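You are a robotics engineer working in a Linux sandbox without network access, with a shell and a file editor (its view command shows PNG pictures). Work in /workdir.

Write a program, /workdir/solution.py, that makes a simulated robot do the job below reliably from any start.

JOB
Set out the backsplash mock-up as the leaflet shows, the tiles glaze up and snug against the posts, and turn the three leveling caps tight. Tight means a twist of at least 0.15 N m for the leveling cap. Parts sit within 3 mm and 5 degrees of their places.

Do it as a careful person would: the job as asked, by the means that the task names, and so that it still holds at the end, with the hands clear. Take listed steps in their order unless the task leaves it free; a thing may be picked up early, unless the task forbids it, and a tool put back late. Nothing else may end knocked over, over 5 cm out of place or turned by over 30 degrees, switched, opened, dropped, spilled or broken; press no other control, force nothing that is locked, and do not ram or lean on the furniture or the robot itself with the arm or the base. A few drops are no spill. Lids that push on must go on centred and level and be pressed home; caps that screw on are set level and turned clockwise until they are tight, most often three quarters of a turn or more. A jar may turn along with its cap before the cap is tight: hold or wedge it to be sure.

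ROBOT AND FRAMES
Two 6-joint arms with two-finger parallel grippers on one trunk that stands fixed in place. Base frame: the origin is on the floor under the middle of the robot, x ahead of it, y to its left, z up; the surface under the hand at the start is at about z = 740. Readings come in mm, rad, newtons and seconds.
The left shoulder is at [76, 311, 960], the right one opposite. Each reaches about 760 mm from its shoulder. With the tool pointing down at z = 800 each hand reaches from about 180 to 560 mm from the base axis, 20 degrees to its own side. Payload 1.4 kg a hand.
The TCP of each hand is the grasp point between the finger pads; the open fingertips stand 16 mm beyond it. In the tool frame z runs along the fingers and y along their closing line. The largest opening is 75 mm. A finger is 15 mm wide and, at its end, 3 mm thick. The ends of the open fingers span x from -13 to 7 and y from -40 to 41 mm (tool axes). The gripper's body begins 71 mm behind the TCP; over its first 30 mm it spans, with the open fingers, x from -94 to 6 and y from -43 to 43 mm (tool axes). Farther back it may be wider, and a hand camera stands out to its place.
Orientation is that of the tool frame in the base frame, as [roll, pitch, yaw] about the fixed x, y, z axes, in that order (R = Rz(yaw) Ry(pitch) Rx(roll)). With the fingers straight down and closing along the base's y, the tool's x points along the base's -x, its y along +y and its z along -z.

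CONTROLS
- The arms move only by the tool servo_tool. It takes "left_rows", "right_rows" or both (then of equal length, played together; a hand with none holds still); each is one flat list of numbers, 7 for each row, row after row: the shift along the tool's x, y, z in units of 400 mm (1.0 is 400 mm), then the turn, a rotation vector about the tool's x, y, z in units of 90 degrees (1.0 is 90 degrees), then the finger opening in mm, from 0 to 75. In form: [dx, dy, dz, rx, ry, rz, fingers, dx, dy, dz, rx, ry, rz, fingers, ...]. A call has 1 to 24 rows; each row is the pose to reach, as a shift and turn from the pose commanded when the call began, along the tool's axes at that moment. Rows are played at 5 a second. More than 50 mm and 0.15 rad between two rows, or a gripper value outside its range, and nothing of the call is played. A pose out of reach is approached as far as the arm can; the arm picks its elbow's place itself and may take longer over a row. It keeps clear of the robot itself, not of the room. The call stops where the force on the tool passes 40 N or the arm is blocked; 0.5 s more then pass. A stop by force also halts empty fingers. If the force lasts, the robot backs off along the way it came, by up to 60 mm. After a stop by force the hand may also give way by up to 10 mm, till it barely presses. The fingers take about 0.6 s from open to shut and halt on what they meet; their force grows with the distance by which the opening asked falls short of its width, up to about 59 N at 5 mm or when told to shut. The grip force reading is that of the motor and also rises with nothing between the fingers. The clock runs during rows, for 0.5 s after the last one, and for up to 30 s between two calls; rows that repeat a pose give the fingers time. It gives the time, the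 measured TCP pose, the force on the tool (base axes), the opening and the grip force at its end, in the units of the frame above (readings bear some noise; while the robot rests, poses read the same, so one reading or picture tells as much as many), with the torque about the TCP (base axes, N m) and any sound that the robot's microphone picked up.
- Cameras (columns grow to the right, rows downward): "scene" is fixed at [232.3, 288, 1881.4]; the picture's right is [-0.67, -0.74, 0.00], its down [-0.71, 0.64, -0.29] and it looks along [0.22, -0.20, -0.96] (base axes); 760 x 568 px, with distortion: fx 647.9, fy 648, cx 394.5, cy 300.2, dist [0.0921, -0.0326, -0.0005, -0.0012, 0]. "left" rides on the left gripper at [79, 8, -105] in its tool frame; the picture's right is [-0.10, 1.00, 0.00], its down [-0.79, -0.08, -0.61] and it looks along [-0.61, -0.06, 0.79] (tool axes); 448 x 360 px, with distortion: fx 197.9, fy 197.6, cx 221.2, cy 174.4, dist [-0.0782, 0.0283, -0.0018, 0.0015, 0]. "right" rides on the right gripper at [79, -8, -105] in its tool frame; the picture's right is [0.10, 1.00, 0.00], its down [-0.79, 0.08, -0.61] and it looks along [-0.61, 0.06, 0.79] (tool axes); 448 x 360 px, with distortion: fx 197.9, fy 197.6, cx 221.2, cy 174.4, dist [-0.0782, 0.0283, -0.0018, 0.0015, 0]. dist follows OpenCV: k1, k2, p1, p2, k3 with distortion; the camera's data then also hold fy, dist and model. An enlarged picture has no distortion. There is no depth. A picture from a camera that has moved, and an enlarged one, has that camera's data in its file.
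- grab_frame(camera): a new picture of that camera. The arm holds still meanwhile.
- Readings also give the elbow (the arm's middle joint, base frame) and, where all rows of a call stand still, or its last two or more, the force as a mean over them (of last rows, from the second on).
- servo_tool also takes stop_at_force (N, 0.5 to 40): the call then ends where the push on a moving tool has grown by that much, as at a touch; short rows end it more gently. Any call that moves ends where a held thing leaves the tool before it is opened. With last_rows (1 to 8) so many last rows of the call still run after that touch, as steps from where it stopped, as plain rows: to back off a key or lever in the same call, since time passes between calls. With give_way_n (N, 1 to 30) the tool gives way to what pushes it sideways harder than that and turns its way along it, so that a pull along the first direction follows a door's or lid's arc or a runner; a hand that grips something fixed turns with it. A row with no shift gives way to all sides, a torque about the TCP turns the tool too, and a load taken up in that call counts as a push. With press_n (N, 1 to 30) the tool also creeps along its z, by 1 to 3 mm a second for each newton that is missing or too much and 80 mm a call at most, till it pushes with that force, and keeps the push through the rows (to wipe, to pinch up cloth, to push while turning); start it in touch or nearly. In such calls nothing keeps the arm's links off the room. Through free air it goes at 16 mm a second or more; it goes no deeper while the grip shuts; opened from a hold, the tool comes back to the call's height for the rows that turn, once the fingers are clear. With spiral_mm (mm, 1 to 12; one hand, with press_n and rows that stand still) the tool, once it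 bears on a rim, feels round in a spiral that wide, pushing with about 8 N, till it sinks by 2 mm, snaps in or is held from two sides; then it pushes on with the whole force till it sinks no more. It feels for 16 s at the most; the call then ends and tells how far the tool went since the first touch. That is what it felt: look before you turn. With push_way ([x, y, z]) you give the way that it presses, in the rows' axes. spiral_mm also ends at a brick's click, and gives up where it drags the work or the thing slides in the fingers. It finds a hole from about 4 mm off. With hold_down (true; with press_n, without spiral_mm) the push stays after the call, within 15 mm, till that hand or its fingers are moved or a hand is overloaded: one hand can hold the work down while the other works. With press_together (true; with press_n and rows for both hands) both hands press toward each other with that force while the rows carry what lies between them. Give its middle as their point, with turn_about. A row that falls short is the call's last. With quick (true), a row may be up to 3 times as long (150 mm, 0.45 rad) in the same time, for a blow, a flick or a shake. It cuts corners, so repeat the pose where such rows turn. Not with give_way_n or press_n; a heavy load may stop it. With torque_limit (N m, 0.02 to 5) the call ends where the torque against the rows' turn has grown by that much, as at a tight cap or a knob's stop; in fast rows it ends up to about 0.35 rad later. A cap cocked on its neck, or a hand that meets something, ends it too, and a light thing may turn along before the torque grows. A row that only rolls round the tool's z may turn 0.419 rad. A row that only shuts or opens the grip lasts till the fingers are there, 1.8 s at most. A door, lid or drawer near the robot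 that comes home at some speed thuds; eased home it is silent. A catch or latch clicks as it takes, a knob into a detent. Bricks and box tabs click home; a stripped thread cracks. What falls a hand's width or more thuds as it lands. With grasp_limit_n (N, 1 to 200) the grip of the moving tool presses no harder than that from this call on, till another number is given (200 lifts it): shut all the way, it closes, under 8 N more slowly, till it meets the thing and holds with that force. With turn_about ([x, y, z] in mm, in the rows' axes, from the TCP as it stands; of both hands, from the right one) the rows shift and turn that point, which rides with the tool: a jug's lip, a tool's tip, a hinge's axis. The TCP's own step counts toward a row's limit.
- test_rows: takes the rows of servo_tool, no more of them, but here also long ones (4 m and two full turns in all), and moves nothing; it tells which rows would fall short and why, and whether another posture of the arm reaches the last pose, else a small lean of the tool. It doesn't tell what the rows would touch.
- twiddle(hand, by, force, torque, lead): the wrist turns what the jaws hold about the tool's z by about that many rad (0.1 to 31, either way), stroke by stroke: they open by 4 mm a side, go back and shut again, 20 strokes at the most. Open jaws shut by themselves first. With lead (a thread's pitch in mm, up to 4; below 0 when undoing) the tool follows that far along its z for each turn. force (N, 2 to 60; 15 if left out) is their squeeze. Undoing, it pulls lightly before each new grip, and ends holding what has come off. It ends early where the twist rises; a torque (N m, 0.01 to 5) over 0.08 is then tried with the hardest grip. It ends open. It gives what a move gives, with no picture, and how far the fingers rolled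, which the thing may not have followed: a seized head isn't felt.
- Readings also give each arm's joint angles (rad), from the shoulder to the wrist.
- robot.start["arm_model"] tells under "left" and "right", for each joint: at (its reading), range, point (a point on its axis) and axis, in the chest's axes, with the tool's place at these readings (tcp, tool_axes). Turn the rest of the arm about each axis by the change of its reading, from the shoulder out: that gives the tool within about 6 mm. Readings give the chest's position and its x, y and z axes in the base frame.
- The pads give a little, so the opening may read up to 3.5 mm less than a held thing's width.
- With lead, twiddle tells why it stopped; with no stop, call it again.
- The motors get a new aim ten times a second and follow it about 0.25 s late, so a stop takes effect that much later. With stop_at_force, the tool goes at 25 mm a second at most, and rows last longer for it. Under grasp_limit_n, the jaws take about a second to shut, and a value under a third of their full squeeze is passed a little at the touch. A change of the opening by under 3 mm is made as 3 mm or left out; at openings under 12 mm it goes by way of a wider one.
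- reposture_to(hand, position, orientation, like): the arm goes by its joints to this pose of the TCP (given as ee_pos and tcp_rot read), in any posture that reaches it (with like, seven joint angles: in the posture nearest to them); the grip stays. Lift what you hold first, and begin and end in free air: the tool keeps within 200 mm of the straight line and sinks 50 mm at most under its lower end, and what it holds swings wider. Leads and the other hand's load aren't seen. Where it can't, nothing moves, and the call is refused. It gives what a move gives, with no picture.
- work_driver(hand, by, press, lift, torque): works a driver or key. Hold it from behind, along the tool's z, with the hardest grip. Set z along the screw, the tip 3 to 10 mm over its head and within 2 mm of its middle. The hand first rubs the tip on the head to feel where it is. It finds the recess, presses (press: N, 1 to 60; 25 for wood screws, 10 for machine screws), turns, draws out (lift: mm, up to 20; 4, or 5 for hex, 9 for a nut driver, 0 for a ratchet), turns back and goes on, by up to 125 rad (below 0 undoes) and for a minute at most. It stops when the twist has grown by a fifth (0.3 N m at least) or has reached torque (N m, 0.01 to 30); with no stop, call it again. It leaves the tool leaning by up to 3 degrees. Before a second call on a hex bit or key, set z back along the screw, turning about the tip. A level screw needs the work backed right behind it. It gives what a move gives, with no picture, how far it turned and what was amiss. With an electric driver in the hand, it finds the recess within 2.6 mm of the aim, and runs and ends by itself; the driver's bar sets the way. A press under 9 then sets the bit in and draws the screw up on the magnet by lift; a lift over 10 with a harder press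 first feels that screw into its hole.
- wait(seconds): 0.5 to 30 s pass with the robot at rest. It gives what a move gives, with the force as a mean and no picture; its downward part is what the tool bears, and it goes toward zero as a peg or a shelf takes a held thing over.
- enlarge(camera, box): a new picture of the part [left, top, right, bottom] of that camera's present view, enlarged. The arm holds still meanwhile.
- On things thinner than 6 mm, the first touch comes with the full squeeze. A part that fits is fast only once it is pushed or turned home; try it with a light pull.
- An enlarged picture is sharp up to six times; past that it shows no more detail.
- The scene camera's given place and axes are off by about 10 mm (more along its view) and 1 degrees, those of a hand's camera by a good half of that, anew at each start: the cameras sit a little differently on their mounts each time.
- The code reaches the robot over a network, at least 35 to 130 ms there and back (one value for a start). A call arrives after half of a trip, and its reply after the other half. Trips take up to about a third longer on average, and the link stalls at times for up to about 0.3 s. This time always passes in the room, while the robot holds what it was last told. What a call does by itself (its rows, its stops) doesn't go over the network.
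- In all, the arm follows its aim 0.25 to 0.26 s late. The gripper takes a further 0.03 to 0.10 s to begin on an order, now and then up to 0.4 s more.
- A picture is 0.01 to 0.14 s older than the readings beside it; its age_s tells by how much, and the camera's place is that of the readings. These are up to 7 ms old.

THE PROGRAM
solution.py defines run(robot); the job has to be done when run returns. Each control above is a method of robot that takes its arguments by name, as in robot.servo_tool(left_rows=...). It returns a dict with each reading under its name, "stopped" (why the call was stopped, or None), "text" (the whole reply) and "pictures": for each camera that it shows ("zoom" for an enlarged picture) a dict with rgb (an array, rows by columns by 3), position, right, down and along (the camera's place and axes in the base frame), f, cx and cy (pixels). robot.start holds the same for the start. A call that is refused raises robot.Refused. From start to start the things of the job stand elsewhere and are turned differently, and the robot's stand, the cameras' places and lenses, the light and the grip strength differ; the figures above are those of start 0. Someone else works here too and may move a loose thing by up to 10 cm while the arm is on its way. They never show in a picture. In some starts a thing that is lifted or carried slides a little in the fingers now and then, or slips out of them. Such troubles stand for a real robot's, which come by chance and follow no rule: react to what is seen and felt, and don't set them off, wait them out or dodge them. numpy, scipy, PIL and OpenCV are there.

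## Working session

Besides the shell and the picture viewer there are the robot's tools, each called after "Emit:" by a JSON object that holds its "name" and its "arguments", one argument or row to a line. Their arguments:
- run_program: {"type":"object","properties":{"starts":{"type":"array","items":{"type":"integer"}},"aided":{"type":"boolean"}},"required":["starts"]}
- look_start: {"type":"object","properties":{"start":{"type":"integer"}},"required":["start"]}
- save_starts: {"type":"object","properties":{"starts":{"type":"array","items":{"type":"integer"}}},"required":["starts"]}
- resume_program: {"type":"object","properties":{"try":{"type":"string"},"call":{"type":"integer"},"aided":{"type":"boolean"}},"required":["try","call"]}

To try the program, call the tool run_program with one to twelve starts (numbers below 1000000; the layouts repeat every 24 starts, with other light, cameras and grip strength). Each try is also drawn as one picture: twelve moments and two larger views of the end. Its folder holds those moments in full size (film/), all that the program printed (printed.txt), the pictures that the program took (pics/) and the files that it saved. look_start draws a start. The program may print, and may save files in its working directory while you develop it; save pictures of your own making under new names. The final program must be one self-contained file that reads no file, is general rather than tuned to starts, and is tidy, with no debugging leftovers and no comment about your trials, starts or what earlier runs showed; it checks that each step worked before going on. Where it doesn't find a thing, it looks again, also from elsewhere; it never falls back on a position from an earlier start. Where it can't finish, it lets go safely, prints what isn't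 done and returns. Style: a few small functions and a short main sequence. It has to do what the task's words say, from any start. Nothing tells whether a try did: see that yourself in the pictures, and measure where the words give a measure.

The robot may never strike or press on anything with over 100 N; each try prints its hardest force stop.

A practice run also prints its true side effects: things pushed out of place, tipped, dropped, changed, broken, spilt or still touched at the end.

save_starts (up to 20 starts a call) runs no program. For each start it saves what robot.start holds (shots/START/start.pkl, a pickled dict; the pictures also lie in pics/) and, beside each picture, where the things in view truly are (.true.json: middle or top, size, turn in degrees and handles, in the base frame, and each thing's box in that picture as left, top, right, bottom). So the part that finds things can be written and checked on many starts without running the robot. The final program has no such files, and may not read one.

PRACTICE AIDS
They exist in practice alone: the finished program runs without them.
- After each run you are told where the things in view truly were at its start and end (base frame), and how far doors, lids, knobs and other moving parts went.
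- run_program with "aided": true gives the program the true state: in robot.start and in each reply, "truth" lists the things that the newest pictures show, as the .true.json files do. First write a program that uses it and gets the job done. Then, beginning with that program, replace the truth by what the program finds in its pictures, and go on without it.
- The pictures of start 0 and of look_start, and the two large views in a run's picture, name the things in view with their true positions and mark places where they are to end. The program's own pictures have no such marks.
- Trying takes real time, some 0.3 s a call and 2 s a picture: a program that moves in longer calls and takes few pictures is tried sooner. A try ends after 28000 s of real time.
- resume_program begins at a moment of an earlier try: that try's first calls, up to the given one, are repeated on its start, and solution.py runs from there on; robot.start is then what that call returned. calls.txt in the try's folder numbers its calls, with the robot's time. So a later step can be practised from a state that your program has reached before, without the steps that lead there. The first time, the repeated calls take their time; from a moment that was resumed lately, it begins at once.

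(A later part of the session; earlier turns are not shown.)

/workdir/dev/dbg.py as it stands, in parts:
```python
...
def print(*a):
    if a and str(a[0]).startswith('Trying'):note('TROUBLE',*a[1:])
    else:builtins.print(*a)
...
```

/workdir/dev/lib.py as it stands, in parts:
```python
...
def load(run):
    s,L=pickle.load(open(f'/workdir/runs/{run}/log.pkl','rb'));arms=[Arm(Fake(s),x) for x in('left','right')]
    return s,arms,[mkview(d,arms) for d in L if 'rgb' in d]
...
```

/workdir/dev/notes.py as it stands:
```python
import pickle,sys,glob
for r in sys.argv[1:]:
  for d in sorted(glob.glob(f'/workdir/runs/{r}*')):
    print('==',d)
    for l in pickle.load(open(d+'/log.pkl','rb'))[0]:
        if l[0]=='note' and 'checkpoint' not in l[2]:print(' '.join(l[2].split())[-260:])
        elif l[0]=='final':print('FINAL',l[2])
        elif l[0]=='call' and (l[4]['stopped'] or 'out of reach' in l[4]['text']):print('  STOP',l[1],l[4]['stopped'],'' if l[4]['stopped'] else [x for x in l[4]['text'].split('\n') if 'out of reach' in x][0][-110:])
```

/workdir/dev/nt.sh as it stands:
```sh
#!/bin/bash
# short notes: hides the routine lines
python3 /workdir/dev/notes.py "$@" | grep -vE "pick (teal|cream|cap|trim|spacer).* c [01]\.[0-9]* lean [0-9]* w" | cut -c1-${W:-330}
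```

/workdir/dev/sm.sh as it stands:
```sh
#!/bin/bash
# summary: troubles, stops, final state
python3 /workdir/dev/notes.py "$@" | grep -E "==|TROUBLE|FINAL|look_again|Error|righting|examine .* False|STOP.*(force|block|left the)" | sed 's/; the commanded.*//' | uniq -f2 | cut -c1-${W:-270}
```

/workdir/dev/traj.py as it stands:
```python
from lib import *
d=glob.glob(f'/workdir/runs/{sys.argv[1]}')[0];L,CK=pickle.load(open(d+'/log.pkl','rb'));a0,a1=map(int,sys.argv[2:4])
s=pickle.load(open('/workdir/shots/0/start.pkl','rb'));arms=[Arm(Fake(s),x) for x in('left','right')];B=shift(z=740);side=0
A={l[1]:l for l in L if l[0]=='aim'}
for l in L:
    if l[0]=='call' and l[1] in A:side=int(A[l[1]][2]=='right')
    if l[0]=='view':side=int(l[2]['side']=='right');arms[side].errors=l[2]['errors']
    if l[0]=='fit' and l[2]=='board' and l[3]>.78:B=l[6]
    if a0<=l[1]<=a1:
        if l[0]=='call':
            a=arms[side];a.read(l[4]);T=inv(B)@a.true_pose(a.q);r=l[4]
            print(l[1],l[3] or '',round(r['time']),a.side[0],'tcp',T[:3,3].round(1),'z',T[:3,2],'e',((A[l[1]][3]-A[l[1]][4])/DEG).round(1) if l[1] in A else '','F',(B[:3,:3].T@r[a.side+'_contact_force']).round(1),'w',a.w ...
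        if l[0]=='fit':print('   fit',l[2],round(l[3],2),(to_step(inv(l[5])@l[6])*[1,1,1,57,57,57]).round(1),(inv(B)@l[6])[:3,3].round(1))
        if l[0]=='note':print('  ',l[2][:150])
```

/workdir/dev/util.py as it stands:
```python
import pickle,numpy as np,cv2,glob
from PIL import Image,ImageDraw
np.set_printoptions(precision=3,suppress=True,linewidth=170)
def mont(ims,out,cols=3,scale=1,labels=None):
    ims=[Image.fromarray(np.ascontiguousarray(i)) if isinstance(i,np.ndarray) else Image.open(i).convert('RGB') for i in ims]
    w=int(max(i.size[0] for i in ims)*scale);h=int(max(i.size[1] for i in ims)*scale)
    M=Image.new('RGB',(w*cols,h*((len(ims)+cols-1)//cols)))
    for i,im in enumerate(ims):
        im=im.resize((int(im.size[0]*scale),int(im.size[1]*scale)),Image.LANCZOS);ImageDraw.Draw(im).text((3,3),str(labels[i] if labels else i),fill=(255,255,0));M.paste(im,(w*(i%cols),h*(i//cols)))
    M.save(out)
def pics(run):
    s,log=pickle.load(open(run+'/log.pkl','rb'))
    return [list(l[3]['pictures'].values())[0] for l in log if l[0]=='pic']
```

```bash
cd /workdir/dev; cat > t42.py <<'E'
import glob,pickle,re,numpy as np
from lib import *
for d in sorted(glob.glob('/workdir/runs/03[2-9]*/log.pkl')+glob.glob('/workdir/runs/04*/log.pkl')):
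    L,CK=pickle.load(open(d,'rb'));N=[l for l in L if l[0]=='note'];C={l[1]:l for l in L if l[0]=='call'};A={l[1]:l for l in L if l[0]=='aim'}
    num=lambda s:[np.array(x.split(),float) for x in re.findall(r'\[([-\d. ]+)\]',s)]
    for i,l in enumerate(N):
        if ' drag ' in l[2] and 'inspect' in N[i-1][2] and 'inspect' in N[i+1][2]:
            a,b,m=num(N[i-1][2]),num(N[i+1][2]),num(l[2])
            if a[0][1]>0 and '-a' not in sys.argv:continue
            s=A[l[1]][2];r=C[l[1]-2][4];R=Rotation.from_euler('xyz',r[s+'_tcp_rot']).as_matrix()
            print(d.split('/')[3],l[1],a[0],a[1][:2],'->',b[1][:2],'finger',np.round(norm(np.array(r[s+'_ee_pos'])-C[l[1]-3][4][s+'_ee_pos'])),'lean %.0f'%np.degrees(np.arccos(-R[2,2])))
E
python3 t42.py -a; sed -n '/^def best_fit/,/^$/p;/^def around/,/^$/p' src/*; grep -n "FINGER\b\|FINGER_EDGES =\|^TILE_THICK\|TILE_THICK =" src/20* src/10*
```

```text
032_start3 185 [-130.   27.] [-2.3  0.9] -> [-0.7  0.1] finger 8.0 lean 4
033_start7 112 [-52.  27.] [-1.1  1.3] -> [-0.9  0.5] finger 7.0 lean 19
033_start7 181 [-130.   27.] [-0.9  1.2] -> [-0.8  0.2] finger 8.0 lean 7
034_start3 178 [-130.   27.] [-0.1  1.3] -> [0.  1.2] finger 5.0 lean 3
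034_start3 190 [-130.   27.] [0.  1.2] -> [0.2 0.8] finger 5.0 lean 3
034_start7 112 [-52.  27.] [-1.   2.4] -> [-0.1  0.7] finger 7.0 lean 19
035_start3 153 [52. 27.] [0.2 1.4] -> [-1.2  0.3] finger 17.0 lean 4
035_start3 203 [-130.   27.] [-2.   1.2] -> [-0.1  0.1] finger 8.0 lean 4
035_start3 288 [130.  27.] [0.1 1. ] -> [-0.2  0.8] finger 8.0 lean 9
035_start6 109 [-52.  27.] [-0.4  0.9] -> [-0.6  0.3] finger 9.0 lean 2
035_start7 111 [-52.  27.] [-1.2  1.2] -> [-1.1  0.6] finger 9.0 lean 19
035_start7 177 [-130.   27.] [-0.7  1.1] -> [-0.6  0.2] finger 7.0 lean 7
036_start0 141 [52. 27.] [0.6 1.1] -> [0.3 0.8] finger 7.0 lean 25
036_start10 138 [52. 27.] [0.5 1. ] -> [-0.6  0.6] finger 8.0 lean 16
036_start11 118 [-52.  27.] [-1.2  1.7] -> [-1.3  0.6] finger 6.0 lean 18
036_start11 241 [-130.   27.] [-1.5  0.8] -> [-0.9  0.5] finger 7.0 lean 13
036_start8 235 [130.  27.] [0.8 2.1] -> [0.1 1.9] finger 19.0 lean 6
036_start8 248 [130.  27.] [0.1 1.9] -> [-0.4  1.5] finger 20.0 lean 6
036_start8 411 [105. -27.] [-1.2 -0.1] -> [ 4.2 -0.6] finger 10.0 lean 2
036_start9 113 [-52.  27.] [-1.1  2.3] -> [-0.9  0.6] finger 6.0 lean 17
036_start9 218 [-130.   27.] [-2.   1.3] -> [-1.   0.6] finger 8.0 lean 11
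036_start9 401 [105. -27.] [ -1.9 -20. ] -> [  4.5 -21.5] finger 9.0 lean 5
037_start25 144 [52. 27.] [0.2 1. ] -> [ 0.2 -0.4] finger 12.0 lean 1
037_start29 115 [-52.  27.] [-1.3  4. ] -> [-0.4  1.6] finger 10.0 lean 15
037_start29 129 [-52.  27.] [-0.4  1.6] -> [-1.1  0.7] finger 8.0 lean 16
037_start30 110 [-52.  27.] [-0.7  1. ] -> [-0.8  0.3] finger 10.0 lean 1
037_start31 112 [-52.  27.] [-1.3  1.2] -> [-1.   0.5] finger 8.0 lean 20
037_start33 114 [-52.  27.] [-1.1  2.5] -> [-1.   0.8] finger 7.0 lean 17
037_start33 221 [-130.   27.] [-0.6  1.6] -> [-0.5  0.9] finger 6.0 lean 11
037_start34 138 [52. 27.] [0.4 1.1] -> [0.4 0.7] finger 7.0 lean 16
038_start12 112 [-52.  27.] [-1.1  1.2] -> [-0.9 -0.1] finger 9.0 lean 5
038_start14 118 [-52.  27.] [-1.1  1.4] -> [-1.   0.3] finger 7.0 lean 23
038_start14 237 [-130.   27.] [-2.4  1.6] -> [-0.8 -0.4] finger 9.0 lean 12
038_start17 114 [-52.  27.] [-0.2  2.6] -> [-0.  -0.1] finger 9.0 lean 11
038_start17 309 [-105.  -27.] [ 1.4 -0.2] -> [-1.3 -0.1] finger 6.0 lean 2
def best_fit(view, kind, guesses, *args, enough=0.88, **options):
    """Tries the guesses in turn until one gives a clear match."""
    fits = []
    for guess in guesses:
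        fits.append(Fit(view, kind, guess, *args, **options))
        if fits[-1].score > enough:
            break
    return max(fits, key=lambda fit: fit.score)

def around(pose, pitch, rings):
    """Guesses on a level grid round a pose, the nearest first."""
    x, y = grid(*[pitch * np.arange(-rings, rings + 1)] * 2)
    order = np.argsort(np.hypot(x, y))
    return shift(x[order], y[order]) @ pose

src/20_shapes.py:47:TABLE, BOARD_TOP, TILE_THICK = 740.0, 764.0, 10.0
src/20_shapes.py:74:FINGER = np.array([(16, -5, 2.5), (-11, -33, 7.0), (-40, -64, 16.0), (-58, -105, 23.0), (-70, -105, 23.0)])
src/20_shapes.py:76:FINGER_EDGES = np.array([(x, y, z) for z, back, thick in np.linspace(FINGER[0], FINGER[1], 28)
src/20_shapes.py:84:    return [Solid([(x, side * (opening / 2 + y), z) for z, back, thick in FINGER[i:i + 2]
src/20_shapes.py:86:            for side in (-1, 1) for i in range(len(FINGER) - 1)]
src/20_shapes.py:94:        back, thick = (np.interp(-z, -FINGER[:, 0], column) for column in FINGER[:, 1:].T)
```

```bash
cd /workdir/dev; W=150 ./sm.sh 038 | grep -v STOP | uniq -f2 | head -40
```

```text
== /workdir/runs/038_start12
[165 t333] TROUBLE the half tile is not in the fingers
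== /workdir/runs/038_start13
[162 t332] TROUBLE the half tile is not where it was
[174 t367] examine half tile False [504.7 65. ] vs exp [0. 0. 0.]
[196 t412] look_again []
[449 t877] TROUBLE the teal tile is not to be seen in its place
[451 t880] TROUBLE the teal tile is out of reach
== /workdir/runs/038_start15
[414 t811] TROUBLE the right arm was stopped on its way
[467 t918] TROUBLE the right hand does not come to rest where it should
[473 t930] TROUBLE the right arm was stopped on its way
== /workdir/runs/038_start17
[381 t724] TROUBLE the teal tile is not to be seen in its place
[560 t1070] TROUBLE the cap is not where it was
```

```bash
cd /workdir/dev; cat ov.py | head -30; W=170 ./nt.sh 038_start17 | sed -n '/^\[3[4-9]/p;/^\[4[0-4]/p;/^\[5[5-9]/p'; python3 traj.py 038_start17 362 384 | cut -c1-200 | grep -v "fit board" | awk '!/fit teal tile 0\.[0-4]/'; python3 ov.py 038_start14 158 160 162
```

```text
import pickle,sys,glob,cv2,numpy as np
from util import mont
d=glob.glob(f'/workdir/runs/{sys.argv[1]}')[0];L=pickle.load(open(d+'/log.pkl','rb'))[0]
views=[l[1] for l in L if l[0]=='view'];first=views[0];files=sorted(glob.glob(d+'/pics/*_zoom.png'),key=lambda f:int(f.split('/')[-1].split('_')[0]))[-len(views):]
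ims=[];lab=[];k=2;sc=.7
for a in sys.argv[2:]:
    if '.' in a: sc=float(a);continue
    n=min(views,key=lambda v:abs(v-int(a)));im=cv2.cvtColor(cv2.imread(files[views.index(n)]),cv2.COLOR_BGR2RGB);im=cv2.resize(im,None,fx=k,fy=k,interpolation=cv2.INTER_CUBIC);t=str(n)
    F=[l for l in L if l[0]=='fit' and l[1]==n and l[7] is not None]
    for kind in {l[2] for l in F}:
        G=[l for l in F if l[2]==kind]
        for l in (G if len(G)<4 else [max(G,key=lambda l:l[3])]):
            t+=f' {kind} {l[3]:.2f}'
            for p,h in zip(l[7],l[8]):cv2.circle(im,tuple(np.int32((p+.5)*k)),1,(0,255,0) if h else (255,0,255),-1)
    ims.append(im);lab.append(t);print(t)
mont(ims,'/tmp/m.png',3 if len(ims)!=4 and sc<.75 else 2 if sc>.55 else 4,sc,lab)
[344 t656] held [0.9] [-3.1 -0.8 0.6 -0.4 -0. -0.1]
[359 t686] inspect teal tile [105. -27.] [ -1.5 -19.6 -0.3 -0.2] true-me None
[370 t704] drag teal tile r to [ 421.8 -211.1] got [ 422.8 -222.3]
[381 t724] TROUBLE the teal tile is not to be seen in its place
[383 t727] examine teal tile True [ 420.7 -210.5] vs exp [10.9 1.8 -0. ]
[393 t753] held [0.79] [ 1.6 -0.1 -1.7 0.4 0.9 -0. ]
[402 t766] inspect teal tile [105. -27.] [ 5.4 -21.2 -0.4 -0.4] true-me None
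[409 t780] push [0 1] [('r', 66)]
[412 t785] inspect teal tile [105. -27.] [ 5.2 -0.7 -0. -0.5] true-me None
[419 t795] push [-1. 0.] [('r', 26)]
[422 t798] inspect teal tile [105. -27.] [ 0.6 -0.5 -0.1 -0.2] true-me None
[436 t836] find_joint [49.9 55.1]
[445 t848] lower_into 4.99 [ 52.8 -31.3 5. ] [-0.8 -0.1 -0. ]
[551 t1041] hole_miss 165.00 [-0.7 0.7 0. ] tilt None
[560 t1070] TROUBLE the cap is not where it was
[582 t1115] lower_into 7.93 [ 1.5 -2.7 26. ] [-1.3 -0.6 0.1]
[588 t1131] plan_turning 0.85 right 16 lean 5
362  691 r tcp [101.9 -45.7  26.7] z [-0.01  0.03 -1.  ] e [ 0.  -0.4 -0.  -0.1 -0.  -0.2] F [ 0. -2. -1.] w 0.0 q [ 0.23  0.72  0.06  0.82  0.03 -0.05] 
363  693 r tcp [101.6 -41.5  48.5] z [-0.01  0.04 -1.  ] e [ 0.1 -0.1  0.3 -0.2 -0.1 -0. ] F [-0.5  1.1  0.3] w 0.0 q [ 0.23  0.68  0.02  0.88  0.03 -0.05] 
364  695 r tcp [101.7 -44.6  29.2] z [-0.01  0.03 -1.  ] e [-0.  -0.4 -0.1 -0.1 -0.   0. ] F [-0.1 -0.6 -0.1] w 0.0 q [ 0.23  0.72  0.05  0.83  0.03 -0.05] 
365  696 r tcp [101.5 -42.5  29.1] z [-0.01  0.04 -1.  ] e [ 0.  -0.3 -0.1  0.1 -0.   0.1] F [-0.3  2.6 -2.1] w 0.0 q [ 0.23  0.72  0.05  0.82  0.03 -0.05] 
366  698 r tcp [101.9 -43.5  25.4] z [-0.01  0.04 -1.  ] e [ 0.   0.5  0.  -0.1  0.  -0.2] F [-0.6  2.8  1.6] w 0.0 q [ 0.23  0.72  0.06  0.8   0.03 -0.05] 
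367  699 r tcp [102.4 -43.4  25.3] z [-0.01  0.04 -1.  ] e [ 0.2  1.1  0.5 -1.1 -0.1 -0.2] F [0.3 2.9 2.7] w 0.0 q [ 0.23  0.72  0.06  0.81  0.03 -0.05] 
368  701 r tcp [116.4 -43.1  25. ] z [ 0.03  0.05 -1.  ] e [-0.   1.3  0.2 -0.2 -0.8 -0.2] F [-0.2 -3.4  3.8] w 0.0 q [ 0.21  0.71  0.07  0.8  -0.01 -0.07] 
369  702 r tcp [116.7 -42.8  25.3] z [ 0.03  0.05 -1.  ] e [ 0.1  0.   0.  -0.  -0.1 -0. ] F [-0.2  2.   0.1] w 0.0 q [ 0.21  0.71  0.07  0.81 -0.01 -0.07] 
370  704 r tcp [115.9 -42.6  50.2] z [ 0.03  0.05 -1.  ] e [ 0.1 -0.1  0.3 -0.2 -0.1 -0. ] F [ 0.5 -0.2 -0.3] w 0.0 q [ 0.21  0.67  0.03  0.89 -0.01 -0.07] 
   [370 t704] drag teal tile r to [ 421.8 -211.1] got [ 422.8 -222.3]
371  707 r tcp [111.  -26.5  57.4] z [-0.07  0.34 -0.94] e [ 0.2 -0.1 -0.   0.  -0.1  0.1] F [ 1.1 -4.  -0.2] w 74.9 q [ 0.2   0.46  0.35  0.46  0.03 -0.04] 
374  712 r tcp [ 98.8 -52.   96.1] z [-0.03  0.17 -0.98] e [ 0.  -0.1  0.1 -0.1  0.2  0.1] F [ 0.9 -1.  -0.4] w 74.9 q [ 0.34  0.42  0.24  0.8   0.   -0.78] 
377  719 r tcp [132.5 -43.9  94.4] z [-0.04  0.17 -0.99] e [-0.2 -0.4  0.2 -0.3  0.   0.3] F [ 0.6 -0.1 -0.7] w 74.9 q [0.06 0.44 0.22 0.81 0.05 0.69] 
380  724 r tcp [  1.1  -3.8 122.2] z [-0.06  0.13 -0.99] e [ 0.  -0.4  0.  -0.1  0.2  0.2] F [-0.8 -0.1  0. ] w 74.9 q [ 0.44  0.79 -0.47  1.18  0.03 -0.05] 
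   [381 t724] TROUBLE the teal tile is not to be seen in its place
382  727 r tcp [108.9 -14.2  64.4] z [ 0. -0. -1.] e [ 0.1 -0.5  0.3 -0.2 -0.   0. ] F [-1.5  3.4 -0.1] w 74.9 q [ 0.2   0.8  -0.25  1.08  0.03 -0.04] 
   fit teal tile 0.73 [10.8  2.8  0.5 -0.4  0.1 -0.1] [105.6 -48.5   0.7]
   fit teal tile 0.83 [10.9  1.8 -4.6 -5.2 -0.2 -0.1] [105.5 -47.5   1.6]
   fit teal tile 0.83 [ 10.5 -10.2  -4.6  -5.1  -0.1  -0.1] [105.5 -47.5   1.6]
   fit teal tile 0.62 [-1.8  3.3 -0.8 -0.1 -0.4  0. ] [130.2 -49.4   5.5]
   fit teal tile 0.83 [-1.1  2.2 -4.6 -5.2 -0.2 -0.1] [105.5 -47.5   1.6]
   fit teal tile 0.55 [11.1  2.5 -3.9 -0.2  3.  -0.2] [105.6 -36.3   2.3]
   fit teal tile 0.83 [-1.5 -9.8 -4.6 -5.2 -0.1 -0.1] [105.5 -47.5   1.6]
   fit teal tile 0.69 [ 4.   1.  19.8 -1.  -0.9  0.2] [124.  -59.1  26. ]
   fit teal tile 0.55 [-0.9  2.9 -3.9 -0.2  3.1 -0.2] [105.6 -36.3   2.3]
   fit teal tile 0.61 [10.1  2.9 -1.  -0.3 -0.4  0. ] [130.2 -49.3   5.3]
   fit teal tile 0.66 [ 10.1 -13.4  -3.8  -1.    3.4  -0.3] [105.5 -56.2   2.3]
   fit teal tile 0.83 [-13.1   2.5  -4.6  -5.2  -0.2  -0.1] [105.5 -47.5   1.6]
   fit teal tile 0.66 [ -1.9 -13.1  -3.8  -1.    3.4  -0.3] [105.5 -56.2   2.3]
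   fit teal tile 0.69 [16.   0.6 19.8 -1.1 -0.9  0.2] [124.  -59.1  26. ]
   fit teal tile 0.55 [-12.9   3.3  -3.9  -0.2   3.   -0.1] [105.6 -36.3   2.3]
   fit teal tile 0.82 [-13.5  -9.5  -4.6  -5.2  -0.2  -0.1] [105.5 -47.5   1.6]
   fit teal tile 0.56 [-0.5 14.6 -4.4  0.1  2.3 -0.1] [105.6 -36.    1.8]
   fit teal tile 0.66 [-10.3 -10.2  19.4  -2.2  -0.5   0.1] [101.9 -58.8  25.5]
   fit teal tile 0.82 [ 0.1 -0.9  0.9 -4.8 -0.3  0. ] [105.5 -47.5   1.6]
   [383 t727] examine teal tile True [ 420.7 -210.5] vs exp [10.9  1.8 -0. ]
384  740 r tcp [120.2 -49.6  66.5] z [ 0.09  0.1  -0.99] e [-0.   0.1 -0.2  0.1  0.1 -0. ] F [-1.3 -1.5 -0.2] w 69.0 q [ 0.11  0.41  0.38  0.75 -0.07  1.62] 
158
160 half tile 0.98
162 half tile 0.66
```

```bash
cd /workdir/dev; cat > t43.py <<'E'
import glob,pickle,re,numpy as np
out={-1:[],0:[],1:[]}
for d in sorted(glob.glob('/workdir/runs/03[4-9]*/log.pkl')+glob.glob('/workdir/runs/04*/log.pkl')):
    L,CK=pickle.load(open(d,'rb'));N=[l for l in L if l[0]=='note'];A={l[1]:l for l in L if l[0]=='aim'}
    num=lambda s:[np.array(x.split(),float) for x in re.findall(r'\[([-\d. ]+)\]',s)]
    for i,l in enumerate(N):
        if 'inspect' in l[2] and 'tile' in l[2]:
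            a=num(l[2])
            if a[0][1]<0 and a[1][1]<-10 and 'drag' not in N[i-1][2]:
                s=int(np.sign(a[0][0]));side=[A[k][2][0] for k in range(l[1]-8,l[1]-4) if k in A][0]
                out[s].append('%s%.1f'%(side,a[1][0]*(s or 1)))
for s in out:print(s,' '.join(out[s]))
E
python3 t43.py; cat src/20_shapes*
```

```text
-1 r4.4 l3.2 l0.9 r4.8 l3.3 l4.7 l1.3 l3.4 l3.3 l5.7 l2.8 l6.5 l5.8 l4.1 l2.0 l3.7 l3.6 l0.6 l5.1 l3.5 l3.6 l4.5 l5.0 l3.7 l3.1 l3.5
0 r-1.1 l1.6 l1.1 r-0.4 r0.4 l1.2 l-0.0 l-1.5 l-0.5 l0.5 l0.2 l0.5 l0.1 l-0.0 l0.1 l1.0 l0.4 l0.6 l0.3 l-0.6 l0.8 l1.2 l-0.6 l-0.6 l-0.7
1 r2.6 r3.0 l2.4 l0.3 r2.0 l0.6 l2.7 l0.3 l0.4 l3.7 l1.0 r4.6 l4.1 l-1.9 l2.6 l1.2 l1.2 l1.1 l3.7 l4.1 l4.5 l2.6 l-0.6 r5.2 l0.3 l-1.5 r5.4

# ---------------------------------------------------------------- shapes

class Solid:
    """A convex body with its faces and edges."""

    def __init__(self, corners):
        self.corners = np.array(corners, float)
        hull = ConvexHull(self.corners)
        self.faces = np.unique(hull.equations.round(6), axis=0)
        edges = []
        for i, (triangle, neighbours) in enumerate(zip(hull.simplices, hull.neighbors)):
            for k, j in enumerate(neighbours):
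                normals = hull.equations[[i, j], :3]
                if i < j and normals[0] @ normals[1] < 0.9999:
                    edges.append(np.vstack([self.corners[np.delete(triangle, k)], normals]))
        self.edges = np.array(edges)

    def depth(self, points):
        """How far inside the points lie; negative outside."""
        return -(points @ self.faces[:, :3].T + self.faces[:, 3]).max(-1)

    def hides(self, points, eye, margin):
        """Whether the solid, grown by the margin, is in the way from each point to the eye."""
        start = points @ self.faces[:, :3].T + self.faces[:, 3] - margin
        rate = (eye - points) @ self.faces[:, :3].T + 1e-9
        cross = -start / rate
        return np.where(rate < 0, cross, 0).max(1).clip(0) < np.where(rate > 0, cross, 1).min(1)


def box(x, y, z):
    return Solid(np.transpose(grid(x, y, z)))


def bevelled(x, y, bottom, top, bevel):
    """An upright box, given by half its length and width, with bevelled edges."""
    cores = [(x, y - bevel, top - bevel), (x - bevel, y, top - bevel), (x - bevel, y - bevel, top)]
    return Solid(np.vstack([box((-a, a), (-b, b), (bottom, c)).corners for a, b, c in cores]))


def lathe(rings, x=0.0, y=0.0, sides=16):
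    """A round body from (radius, height) pairs."""
    angles = np.arange(sides) * 2 * np.pi / sides
    return Solid([(x + r * np.cos(a), y + r * np.sin(a), z) for r, z in rings for a in angles])


TABLE, BOARD_TOP, TILE_THICK = 740.0, 764.0, 10.0
POSTS, PINS, PIN_Y = (-104.0, 0.0, 104.0), (-165.0, 165.0), -60.0
POST_HEIGHT, PIN_HEIGHT, BLADE = 34.0, 10.0, 8.3

# The board's origin is the middle of its top; that of a part is the middle of its underside.
SHAPES = {
    'board': [box((-185, 185), (-80, 80), (-24, 0))]
    + [box((x - 11, x + 11), (-1.8, 1.8), (0, 9)) for x in POSTS]
    + [box((x - 1.8, x + 1.8), (1.8, 12), (0, 9)) for x in POSTS]
    + [lathe([(3.8, 12), (3.8, 32), (2.5, POST_HEIGHT)], x, sides=12) for x in POSTS]
    + [lathe([(3, 0), (3, 8.5), (1.8, PIN_HEIGHT)], x, PIN_Y, sides=12) for x in PINS],
    'teal tile': [box((-50, 50), (-25, 25), (0, TILE_THICK))],
    'cream tile': [box((-50, 50), (-25, 25), (0, TILE_THICK))],
    'half tile': [box((-24, 24), (-25, 25), (0, TILE_THICK))],
    'trim': [box((-174, 174), (-7, 7), (0, 11))],
    'spacer': [box((-8.7, 8.7), (-1.3, 1.3), (0, BLADE)), box((-9.8, 9.8), (-9.8, 9.8), (BLADE, 10.5)),
               bevelled(8.5, 5.8, 10.5, 24.6, 1.4)],
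    'cap': [lathe([(18.2, 0), (18.2, 2.8), (13.5, 11)], sides=24),
            lathe([(14.2, 11), (13.8, 24), (12.9, 32.5), (11.7, 35)], sides=24)],
    'block': [box((-50, 50), (-23, 23), (0, 20)), box((-12, 12), (-45, 45), (0, 7))],
}
NARROWEST = {'teal tile': 40, 'cream tile': 40, 'half tile': 38, 'trim': 7, 'spacer': 6, 'cap': 16}
WEIGHTS = {'teal tile': 1.1, 'cream tile': 1.1, 'half tile': 0.53, 'trim': 0.6, 'spacer': 0.0, 'cap': 0.1}
PRINTED_LINES = np.array([[(-172, 0, 0), (172, 0, 0)], [(-172, 52, 0), (172, 52, 0)],
                          [(-154, -46, 0), (-154, 66, 0)], [(154, -46, 0), (154, 66, 0)]], float)

# A finger's cross-sections: tool z, tool x of the back edge, thickness.  Its front edge is at x = 7.
FINGER = np.array([(16, -5, 2.5), (-11, -33, 7.0), (-40, -64, 16.0), (-58, -105, 23.0), (-70, -105, 23.0)])
FRONT, TIP, TAPER = 7.0, 16.0, 1 / 6
FINGER_EDGES = np.array([(x, y, z) for z, back, thick in np.linspace(FINGER[0], FINGER[1], 28)
                         for x in (back, FRONT) for y in (-thick, thick)])
HAND_BODY = [box((-96, 7), (-48, 48), (-92, -66)), box((-95, -15), (-30, 30), (-150, -92))]
CAMERA_BODY = box((70, 103), (-22, 22), (-138, -105))
HAND_CORNERS = np.vstack([solid.corners for solid in HAND_BODY + [CAMERA_BODY]])


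def finger_solids(opening):
    return [Solid([(x, side * (opening / 2 + y), z) for z, back, thick in FINGER[i:i + 2]
                   for x in (back, FRONT) for y in (0, thick)])
            for side in (-1, 1) for i in range(len(FINGER) - 1)]


def hand_points(opening):
    """Points on the outside of the hand, in the tool frame."""
    points = [solid.corners + 4 * np.sign(solid.corners - solid.corners.mean(0)) for solid in HAND_BODY + [CAMERA_BODY]]
    points += [(corners[:, None] + corners[None]).reshape(-1, 3) / 2 for corners in points]
    for z in (16, 12, 7, 1, -6, -14, -24, -34, -46, -58):
        back, thick = (np.interp(-z, -FINGER[:, 0], column) for column in FINGER[:, 1:].T)
        across = np.linspace(back, FRONT, int((FRONT - back) / (6 if z > -20 else 14)) + 2)
        sides = np.outer((-1, 1), opening / 2 + np.array([0, thick])).ravel()
        points.append(np.transpose(grid(across, sides, [z])))
    return np.unique(np.vstack(points), axis=0)


class Thing:
    """A thing on the table, where it was last seen."""

    def __init__(self, kind, pose, solids=None):
        self.kind, self.pose, self.solids = kind, pose, solids or SHAPES[kind]
        self.corners = np.vstack([solid.corners for solid in self.solids])
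        self.slot, self.measured = None, False

    @property
    def place(self):
        return self.pose[:3, 3]

    @property
    def points(self):
        """Its corners, and more points along its length."""
        shares = np.linspace(-1, 1, int(self.corners[:, 0].max() / 10) + 1)[1:-1]
        return np.vstack([self.corners] + [self.corners * (share, 1, 1) for share in shares])


class Relief:
    """The height of the table and of the things on it, millimetre by millimetre."""

    ORIGIN, SIZE = np.array([100, -800]), np.array([800, 1600])

    def __init__(self, things):
        heights = np.full(self.SIZE[::-1], TABLE, np.float32)
        for corners in sorted((carry(thing.pose, solid.corners) for thing in things for solid in thing.solids),
                              key=lambda corners: corners[:, 2].max()):
            hull = cv2.convexHull(np.int32((corners[:, :2] - self.ORIGIN).round()))
            cv2.fillConvexPoly(heights, hull, float(corners[:, 2].max()))
        self.grown = {0: heights}

    def clearance(self, points, margin):
        """How far each set of points lies above all that is within the margin of it, sideways."""
        if margin not in self.grown:
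            shape = cv2.MORPH_ELLIPSE if margin < 12 else cv2.MORPH_RECT
            self.grown[margin] = cv2.dilate(self.grown[0], cv2.getStructuringElement(shape, (2 * margin + 1,) * 2))
        cells = np.clip(points[..., :2] - self.ORIGIN + 0.5, 0, self.SIZE - 1).astype(int)
        return (points[..., 2] - self.grown[margin][cells[..., 1], cells[..., 0]]).min(-1)
```

View /tmp/m.png

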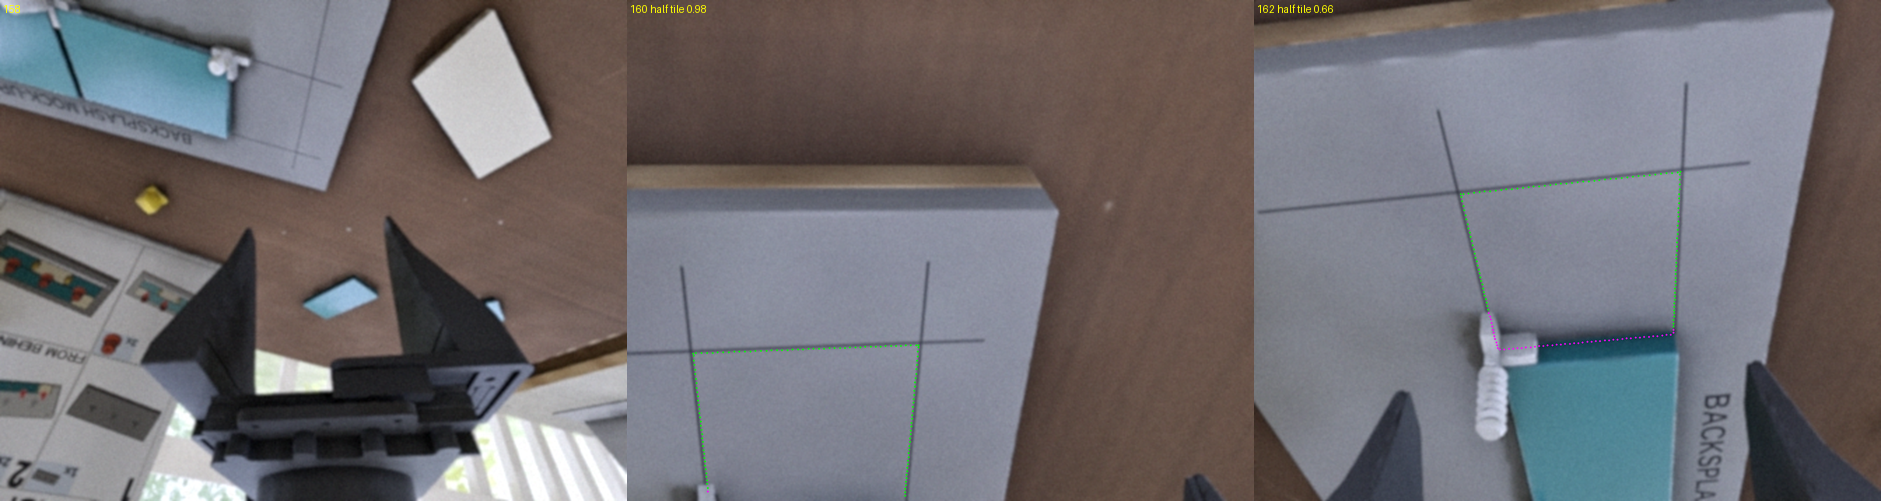

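```bash
cd /workdir/dev; cat src/40_vision* src/42_map*
```

```text
# ---------------------------------------------------------------- pictures and edge fitting

PICTURE = np.array([448, 360])


class View:
    """A picture from a hand camera, enlarged round a point if one is given."""

    def __init__(self, arm, point=None, zoom=1.0):
        self.arm, self.q, self.sense, self.width = arm, arm.q, arm.sense, arm.width
        half = PICTURE / zoom / 2
        middle = half
        if point is not None:
            x, y, z = carry(inv(self.pose), [point])[0]
            camera = arm.robot.start['pictures'][arm.side]
            middle = np.array([camera['cx'], camera['cy']]) + camera['f'] * np.array([x, y]) / max(z, 1)
        middle = np.clip(middle, half, PICTURE - half)
        crop = np.append(middle - half, middle + half).round().astype(int).tolist()
        picture = arm.robot.enlarge(camera=arm.side, box=crop)['pictures']['zoom']
        self.rgb = picture['rgb'].astype(np.float32)
        self.f, self.centre = picture['f'], np.array([picture['cx'], picture['cy']])

    @property
    def tool(self):
        return self.arm.true_pose(self.q, self.sense)

    @property
    def pose(self):
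        return self.tool @ self.arm.camera

    def pixels(self, points):
        """Where points given in the camera's frame show."""
        return self.centre + self.f * points[..., :2] / np.maximum(points[..., 2:], 1)

    def shows(self, points, others=(), margin=2.0, hidden_by=1.0):
        """Which points given in the camera's frame are in the picture with nothing in front."""
        pixels = self.pixels(points)
        seen = np.all((pixels > 3) & (pixels < PICTURE - 4), 1) & (points[:, 2] > 20)
        starts = points * (1 - 4 / norm(points, axis=1, keepdims=True))
        screens = [(self.arm.camera, finger_solids(self.width) + HAND_BODY, margin)]
        screens += [(inv(thing.pose) @ self.pose, thing.solids, hidden_by) for thing in others]
        for camera, solids, grown in screens:
            for solid in solids:
                seen[seen] = ~solid.hides(carry(camera, starts[seen]), camera[:3, 3], grown)
        return seen


def sample_lines(ends, spacing):
    """Points along lines, the direction at each, and the number of its line."""
    way = ends[:, 1] - ends[:, 0]
    counts = np.ceil(norm(way, axis=1) / spacing).astype(int)
    line = np.repeat(np.arange(len(ends)), counts)
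    share = np.concatenate([(np.arange(count) + 0.5) / count for count in counts])
    return ends[line, 0] + share[:, None] * way[line], way[line] / norm(way[line], axis=1, keepdims=True), line


def outline(solids, eye, spacing):
    """Points on the silhouette of solids, with directions that have the inside on their left."""
    found = []
    for solid in solids:
        facing = ((eye - solid.edges[:, :1]) * solid.edges[:, 2:]).sum(2) > 0
        rim = solid.edges[facing[:, 0] != facing[:, 1]]
        points, ways, _ = sample_lines(rim[:, :2], spacing)
        ways *= np.sign((np.cross(ways, points - eye) * (solid.corners.mean(0) - points)).sum(1))[:, None]
        free = np.ones(len(points), bool)
        for other in solids:
            if other is not solid:
                free &= ~other.hides(2 * points - eye, eye, 0.2)
        found.append(np.hstack([points, ways])[free])
    return np.hsplit(np.vstack(found), 2)


def trace_edges(view, image, points, ways, radius, thin):
    """Looks across each expected edge, or thin dark line, for the real one."""
    pixels = view.pixels(points)
    along = view.pixels(points + 0.2 * ways) - pixels
    along /= norm(along, axis=1, keepdims=True) + 1e-9
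    inward = np.column_stack([along[:, 1], -along[:, 0]])
    step = max(0.25, radius / 16)
    offsets = np.arange(-radius - 12 * step, radius + 12.5 * step, step)
    profile = 0
    for aside in (-1.5, 0, 1.5):
        spots = ((pixels + aside * along)[:, None] + offsets[:, None] * inward[:, None]).astype(np.float32)
        profile = profile + cv2.remap(image, spots, None, cv2.INTER_CUBIC, borderMode=cv2.BORDER_REPLICATE) / 3
    response = np.where(thin[:, None], 40 * gaussian_filter1d(profile, 3.5, order=2), 10 * gaussian_filter1d(profile, 3.5, order=1))
    peak = (response * np.exp(-0.5 * (offsets / radius) ** 2))[:, 12:-12].argmax(1) + 12
    rows = np.arange(len(peak))
    for _ in range(3):
        peak += np.sign(response[rows, peak + 1] - response[rows, peak - 1]).astype(int) * (
            np.maximum(response[rows, peak + 1], response[rows, peak - 1]) > response[rows, peak])
    before, strength, after = (response[rows, peak + k] for k in (-1, 0, 1))
    bend = np.minimum(before - 2 * strength + after, -1e-9)
    found = offsets[peak] + step * np.clip((before - after) / (2 * bend), -1, 1)
    return pixels + found[:, None] * inward, inward, strength


def pixel_rates(view, points, normals, pivot):
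    """How fast points move along image normals when they shift and turn with `pivot`."""
    pull = np.column_stack([normals, -(normals * points[:, :2]).sum(1) / points[:, 2]]) * view.f / points[:, 2:]
    return np.hstack([pull @ pivot[:3, :3], np.cross(points - pivot[:3, 3], pull) @ pivot[:3, :3]])


FOCUS = shift(z=130)


def sight_edges(view, kind, seen, offset, others, radius, scale):
    """Points on the outline of a shape that sits at `offset` in the frame `seen`, and where the picture has them."""
    power, tint, solids = LOOKS[kind]
    points, ways = outline(solids, inv(seen @ offset)[:3, 3], max(0.7, 3.5 / scale))
    thin = np.zeros(len(points), bool)
    if kind == 'board' and radius < 7 * scale:
        marks = sample_lines(PRINTED_LINES, 3.5 / scale)
        points, ways = np.vstack([points, marks[0]]), np.vstack([ways, marks[1]])
        thin = np.append(thin, np.ones(len(marks[0]), bool))
    points, ways = carry(offset, points), ways @ offset[:3, :3].T
    keep = view.shows(carry(seen, points), others, 2.0 + 0.3 * radius / scale, 3.0 if kind == 'board' else 0.3)
    if keep.sum() < 12:
        return None
    points, ways, thin = points[keep], ways[keep], thin[keep]
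    image = (((view.rgb + 10) / 120) ** power - 1) @ np.float32(tint) / power
    goals, normals, strength = trace_edges(view, image, carry(seen, points), ways @ seen[:3, :3].T, radius, thin)
    trust = np.clip(strength / np.where(thin, 0.04, 0.12), 0, 1) ** 2 * np.where(thin | (kind != 'board'), 1, 0.3)
    return points, ways, thin, goals, normals, strength, trust


class Fit:
    """The pose in which a shape's outline matches a picture best.

    `spread` tells how far the guess may be off, as shifts and turns in the frame `pivot`.
    `landmarks` are things that are fixed to the shape.
    """

    def __init__(self, view, kind, guess, spread, pivot=None, others=(), search=6.0, landmarks=()):
        self.view = view
        camera = view.pose
        pivot = inv(camera) @ (flat(guess, guess[2, 3]) if pivot is None else pivot)
        lever = inv(pivot) @ inv(camera) @ guess
        step, self.seen, self.score = np.zeros(6), pivot @ lever, 0.0
        scale = view.f / max(abs(self.seen[2, 3] if kind != 'board' else norm(inv(self.seen)[2, 3]) * 1.2), 60)
        finest = max(1.5, 0.7 * scale)
        for radius in [r for r in search * scale * 0.6 ** np.arange(8) if r > finest] + [finest, finest]:
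            sights = [sight_edges(view, part.kind, self.seen, inv(guess) @ part.pose, others, radius, scale)
                      for part in [Thing(kind, guess), *landmarks]]
            if not sights[0]:
                return
            points, ways, thin, goals, normals, strength, trust = map(np.concatenate, zip(*filter(None, sights)))
            for k in range(6):
                placed = carry(self.seen, points)
                miss = ((goals - view.pixels(placed)) * normals).sum(1)
                sigma = max(0.3 * finest, 0.5 * radius * 0.75 ** k)
                weight = trust / (1 + (miss / sigma) ** 2 / 2) ** 2 / sigma ** 2 / 4
                rates = pixel_rates(view, placed, normals, pivot @ shift(*step[:3]))
                stiffness = np.diag(1 / np.square(spread))
                step += np.linalg.solve(rates.T * weight @ rates + stiffness, rates.T @ (weight * miss) - stiffness @ step)
                self.seen = pivot @ to_pose(step) @ lever
        rates = pixel_rates(view, placed, normals, FOCUS)
        self.information = rates.T * weight @ rates
        self.hits = (np.abs(miss) < finest) & (strength > np.where(thin, 0.015, 0.05))
        side = np.round(np.arctan2(ways[:, 1], ways[:, 0]) / (90 * DEG)) % 4 + 4 * thin
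        side[len(sights[0][0]):] = -1
        fewest = 9 if kind == 'trim' else 4
        merit = self.hits * (1 - 0.3 * np.abs(miss) / finest)
        self.score = float(np.mean([merit[side == k].mean() for k in range(8) if (side == k).sum() > fewest] or 0))
        self.points = points

    @property
    def pose(self):
        return self.view.pose @ self.seen


def best_fit(view, kind, guesses, *args, enough=0.88, **options):
    """Tries the guesses in turn until one gives a clear match."""
    fits = []
    for guess in guesses:
        fits.append(Fit(view, kind, guess, *args, **options))
        if fits[-1].score > enough:
            break
    return max(fits, key=lambda fit: fit.score)


def around(pose, pitch, rings):
    """Guesses on a level grid round a pose, the nearest first."""
    x, y = grid(*[pitch * np.arange(-rings, rings + 1)] * 2)
    order = np.argsort(np.hypot(x, y))
    return shift(x[order], y[order]) @ pose


def face(x, y, z):
    return box((-x, x), (-y, y), (z - 0.05, z))


# How each thing stands out: a power and a mix of red, green and blue that is high inside, and its outline.
LOOKS = {
    'board': (2.0, (0, 0.25, 0.5), [face(184.7, 79.7, 0)]),
    'teal tile': (1.5, (-0.7, 0.7, 0.7), [face(49.8, 24.8, 9.9)]),
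    'cream tile': (3.0, (0.25, 0.25, 0), [face(49.8, 24.8, 9.9)]),
    'half tile': (3.0, (0.25, 0.25, 0), [face(23.8, 24.8, 9.9)]),
    'trim': (3.0, (0, 0.25, 0.25), [face(173.9, 6.87, 11)]),
    'spacer': (1.0, (0, 1, -1), SHAPES['spacer']),
    'cap': (1.0, (1, -1, 0), SHAPES['cap']),
}


# ---------------------------------------------------------------- a map of the table

CELL = 2.0
MAP = np.stack(np.meshgrid(np.arange(150, 850, CELL), np.arange(-780, 780, CELL), 11, indexing='ij'), -1)[:, :, 0]
TABLE_COLOUR = np.array([0.24, 0.21, 4.38])


def colours(view):
    """Redness, yellowness and brightness against the brown of the table, and where the hand leaves them in view."""
    red, green, blue = np.log(view.rgb + 8).transpose(2, 0, 1)
    image = np.dstack([red - green, green - blue, green])
    brown = np.all(np.abs(image - TABLE_COLOUR) < (0.1, 0.11, 0.55), 2)
    image -= np.median(image[brown], 0) if brown.mean() > 0.05 else TABLE_COLOUR
    rows, columns = grid(np.arange(1.5, PICTURE[1], 4), np.arange(1.5, PICTURE[0], 4))
    rays = np.column_stack([(np.column_stack([columns, rows]) - view.centre) / view.f, np.ones(len(rows))])
    free = cv2.resize(np.uint8(view.shows(400 * rays, margin=6)).reshape(PICTURE[::-1] // 4), red.shape[::-1])
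    return np.dstack([image * free[..., None], free]).astype(np.float32)


def mosaic(views, floor):
    """The colours of what lies on a level, from above, blended so that near and steep views count most."""
    total = np.zeros(MAP.shape[:2] + (4,))
    for view in views:
        camera = view.pose
        points = carry(inv(camera), MAP + floor * UP)
        steepness = (camera[2, 3] - floor) / norm(points, axis=2)
        weight = steepness ** 8 * (points[..., 2] > 30) * (steepness > 0.4)
        total += weight[..., None] * cv2.remap(colours(view), view.pixels(points).astype(np.float32), None, cv2.INTER_LINEAR)
    return (total[..., :3] / np.where(total[..., 3:] > 0, total[..., 3:], np.nan)).transpose(2, 0, 1)


def patches(mask, finest):
    """The outlines, in the table's frame, of the patches of a mask that are at least so many cells wide."""
    mask = cv2.morphologyEx(np.uint8(mask), cv2.MORPH_OPEN, np.ones((finest, finest)))
    contours = cv2.findContours(mask, cv2.RETR_EXTERNAL, cv2.CHAIN_APPROX_NONE)[0]
    return [np.float32(MAP[contour[:, 0, 1], contour[:, 0, 0], :2]) for contour in contours]


def prism(outline, low, high):
    corners = cv2.approxPolyDP(cv2.convexHull(outline), 5, True)[:, 0]
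    return Solid([(x, y, z) for x, y in corners for z in (low, high)])


def spot_things(views, floor, known=()):
    """The things on a level whose colour and size show in the views, apart from the known ones."""
    red, yellow, bright = mosaic(views, floor)
    pale = (red + yellow < -0.22) & (red > -0.3)
    found = []
    for kind, mask, lengths, widths in (
            ('board', pale & (bright > 0.2), (310, 430), (125, 210)),
            ('teal tile', (red < -0.3) & (yellow < -0.1), (82, 125), (38, 72)),
            ('cream tile', pale & (bright > 0.66), (84, 116), (38, 64)),
            ('half tile', pale & (bright > 0.66), (39, 62), (37, 60)),
            ('trim', (red + yellow < -0.25) & (bright > 0.66), (310, 375), (6, 28)),
            ('spacer', (yellow - red > 0.3) & (yellow > 0.1) & (bright > 0.2), (14, 55), (11, 40)),
            ('cap', (red > 0.12) & (red + yellow > 0.25), (28, 85), (24, 55)),
            ('block', (yellow - red > 0.08) & (red > -0.16) & (yellow < 0.22) & (bright > 0.35), (60, 120), (28, 70))):
        mask = cv2.morphologyEx(np.uint8(mask), cv2.MORPH_CLOSE, np.ones((5, 5) if kind == 'block' else (1, 1)))
        for tile in known:
            if 'tile' in tile.kind and tile.slot and kind not in ('spacer', 'cap'):
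                cells = (carry(tile.pose, tile.corners) - MAP[0, 0])[:, 1::-1] / CELL
                cv2.fillConvexPoly(mask, cv2.convexHull(np.int32(cells.round())), 0)
        for patch in patches(mask, 21 if kind == 'board' else 3):
            middle, size, angle = cv2.minAreaRect(patch)
            pose = shift(*middle, BOARD_TOP if kind == 'board' else floor) @ turn(Z, (angle + 90 * (size[1] > size[0])) * DEG)
            sized = lengths[0] < max(size) + CELL < lengths[1] and widths[0] < min(size) + CELL < widths[1]
            if (sized and cv2.contourArea(patch) > 0.55 * size[0] * size[1]
                    and all(norm(thing.place[:2] - middle) > 24 for thing in known if thing.kind == kind)
                    and all(thing.solids[0].depth(pose[:3, 3] + 9 * UP) < 0 for thing in known if thing.kind == 'leaflet')):
                found.append(Thing(kind, pose))
    return found


def read_map(views):
    """The table top, and the things on it."""
    red, yellow, bright = mosaic(views, TABLE)
    brown = (np.abs(red) < 0.11) & (np.abs(yellow) < 0.16) & (bright < 0.4)
    top = prism(max(patches(brown, 15), key=cv2.contourArea), 0, 2000)
    leaflets = [Thing('leaflet', np.eye(4), [prism(patch, TABLE, TABLE + 300)])
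                for patch in patches((red + yellow < -0.2) | (red + yellow > 0.25), 11)
                if patch[:, 0].max() > 800 and patch[:, 0].min() > 600 and np.ptp(patch[:, 1]) > 150]
    return top, leaflets + [thing for thing in spot_things(views, TABLE, leaflets) if top.depth(thing.place) > 10]
```

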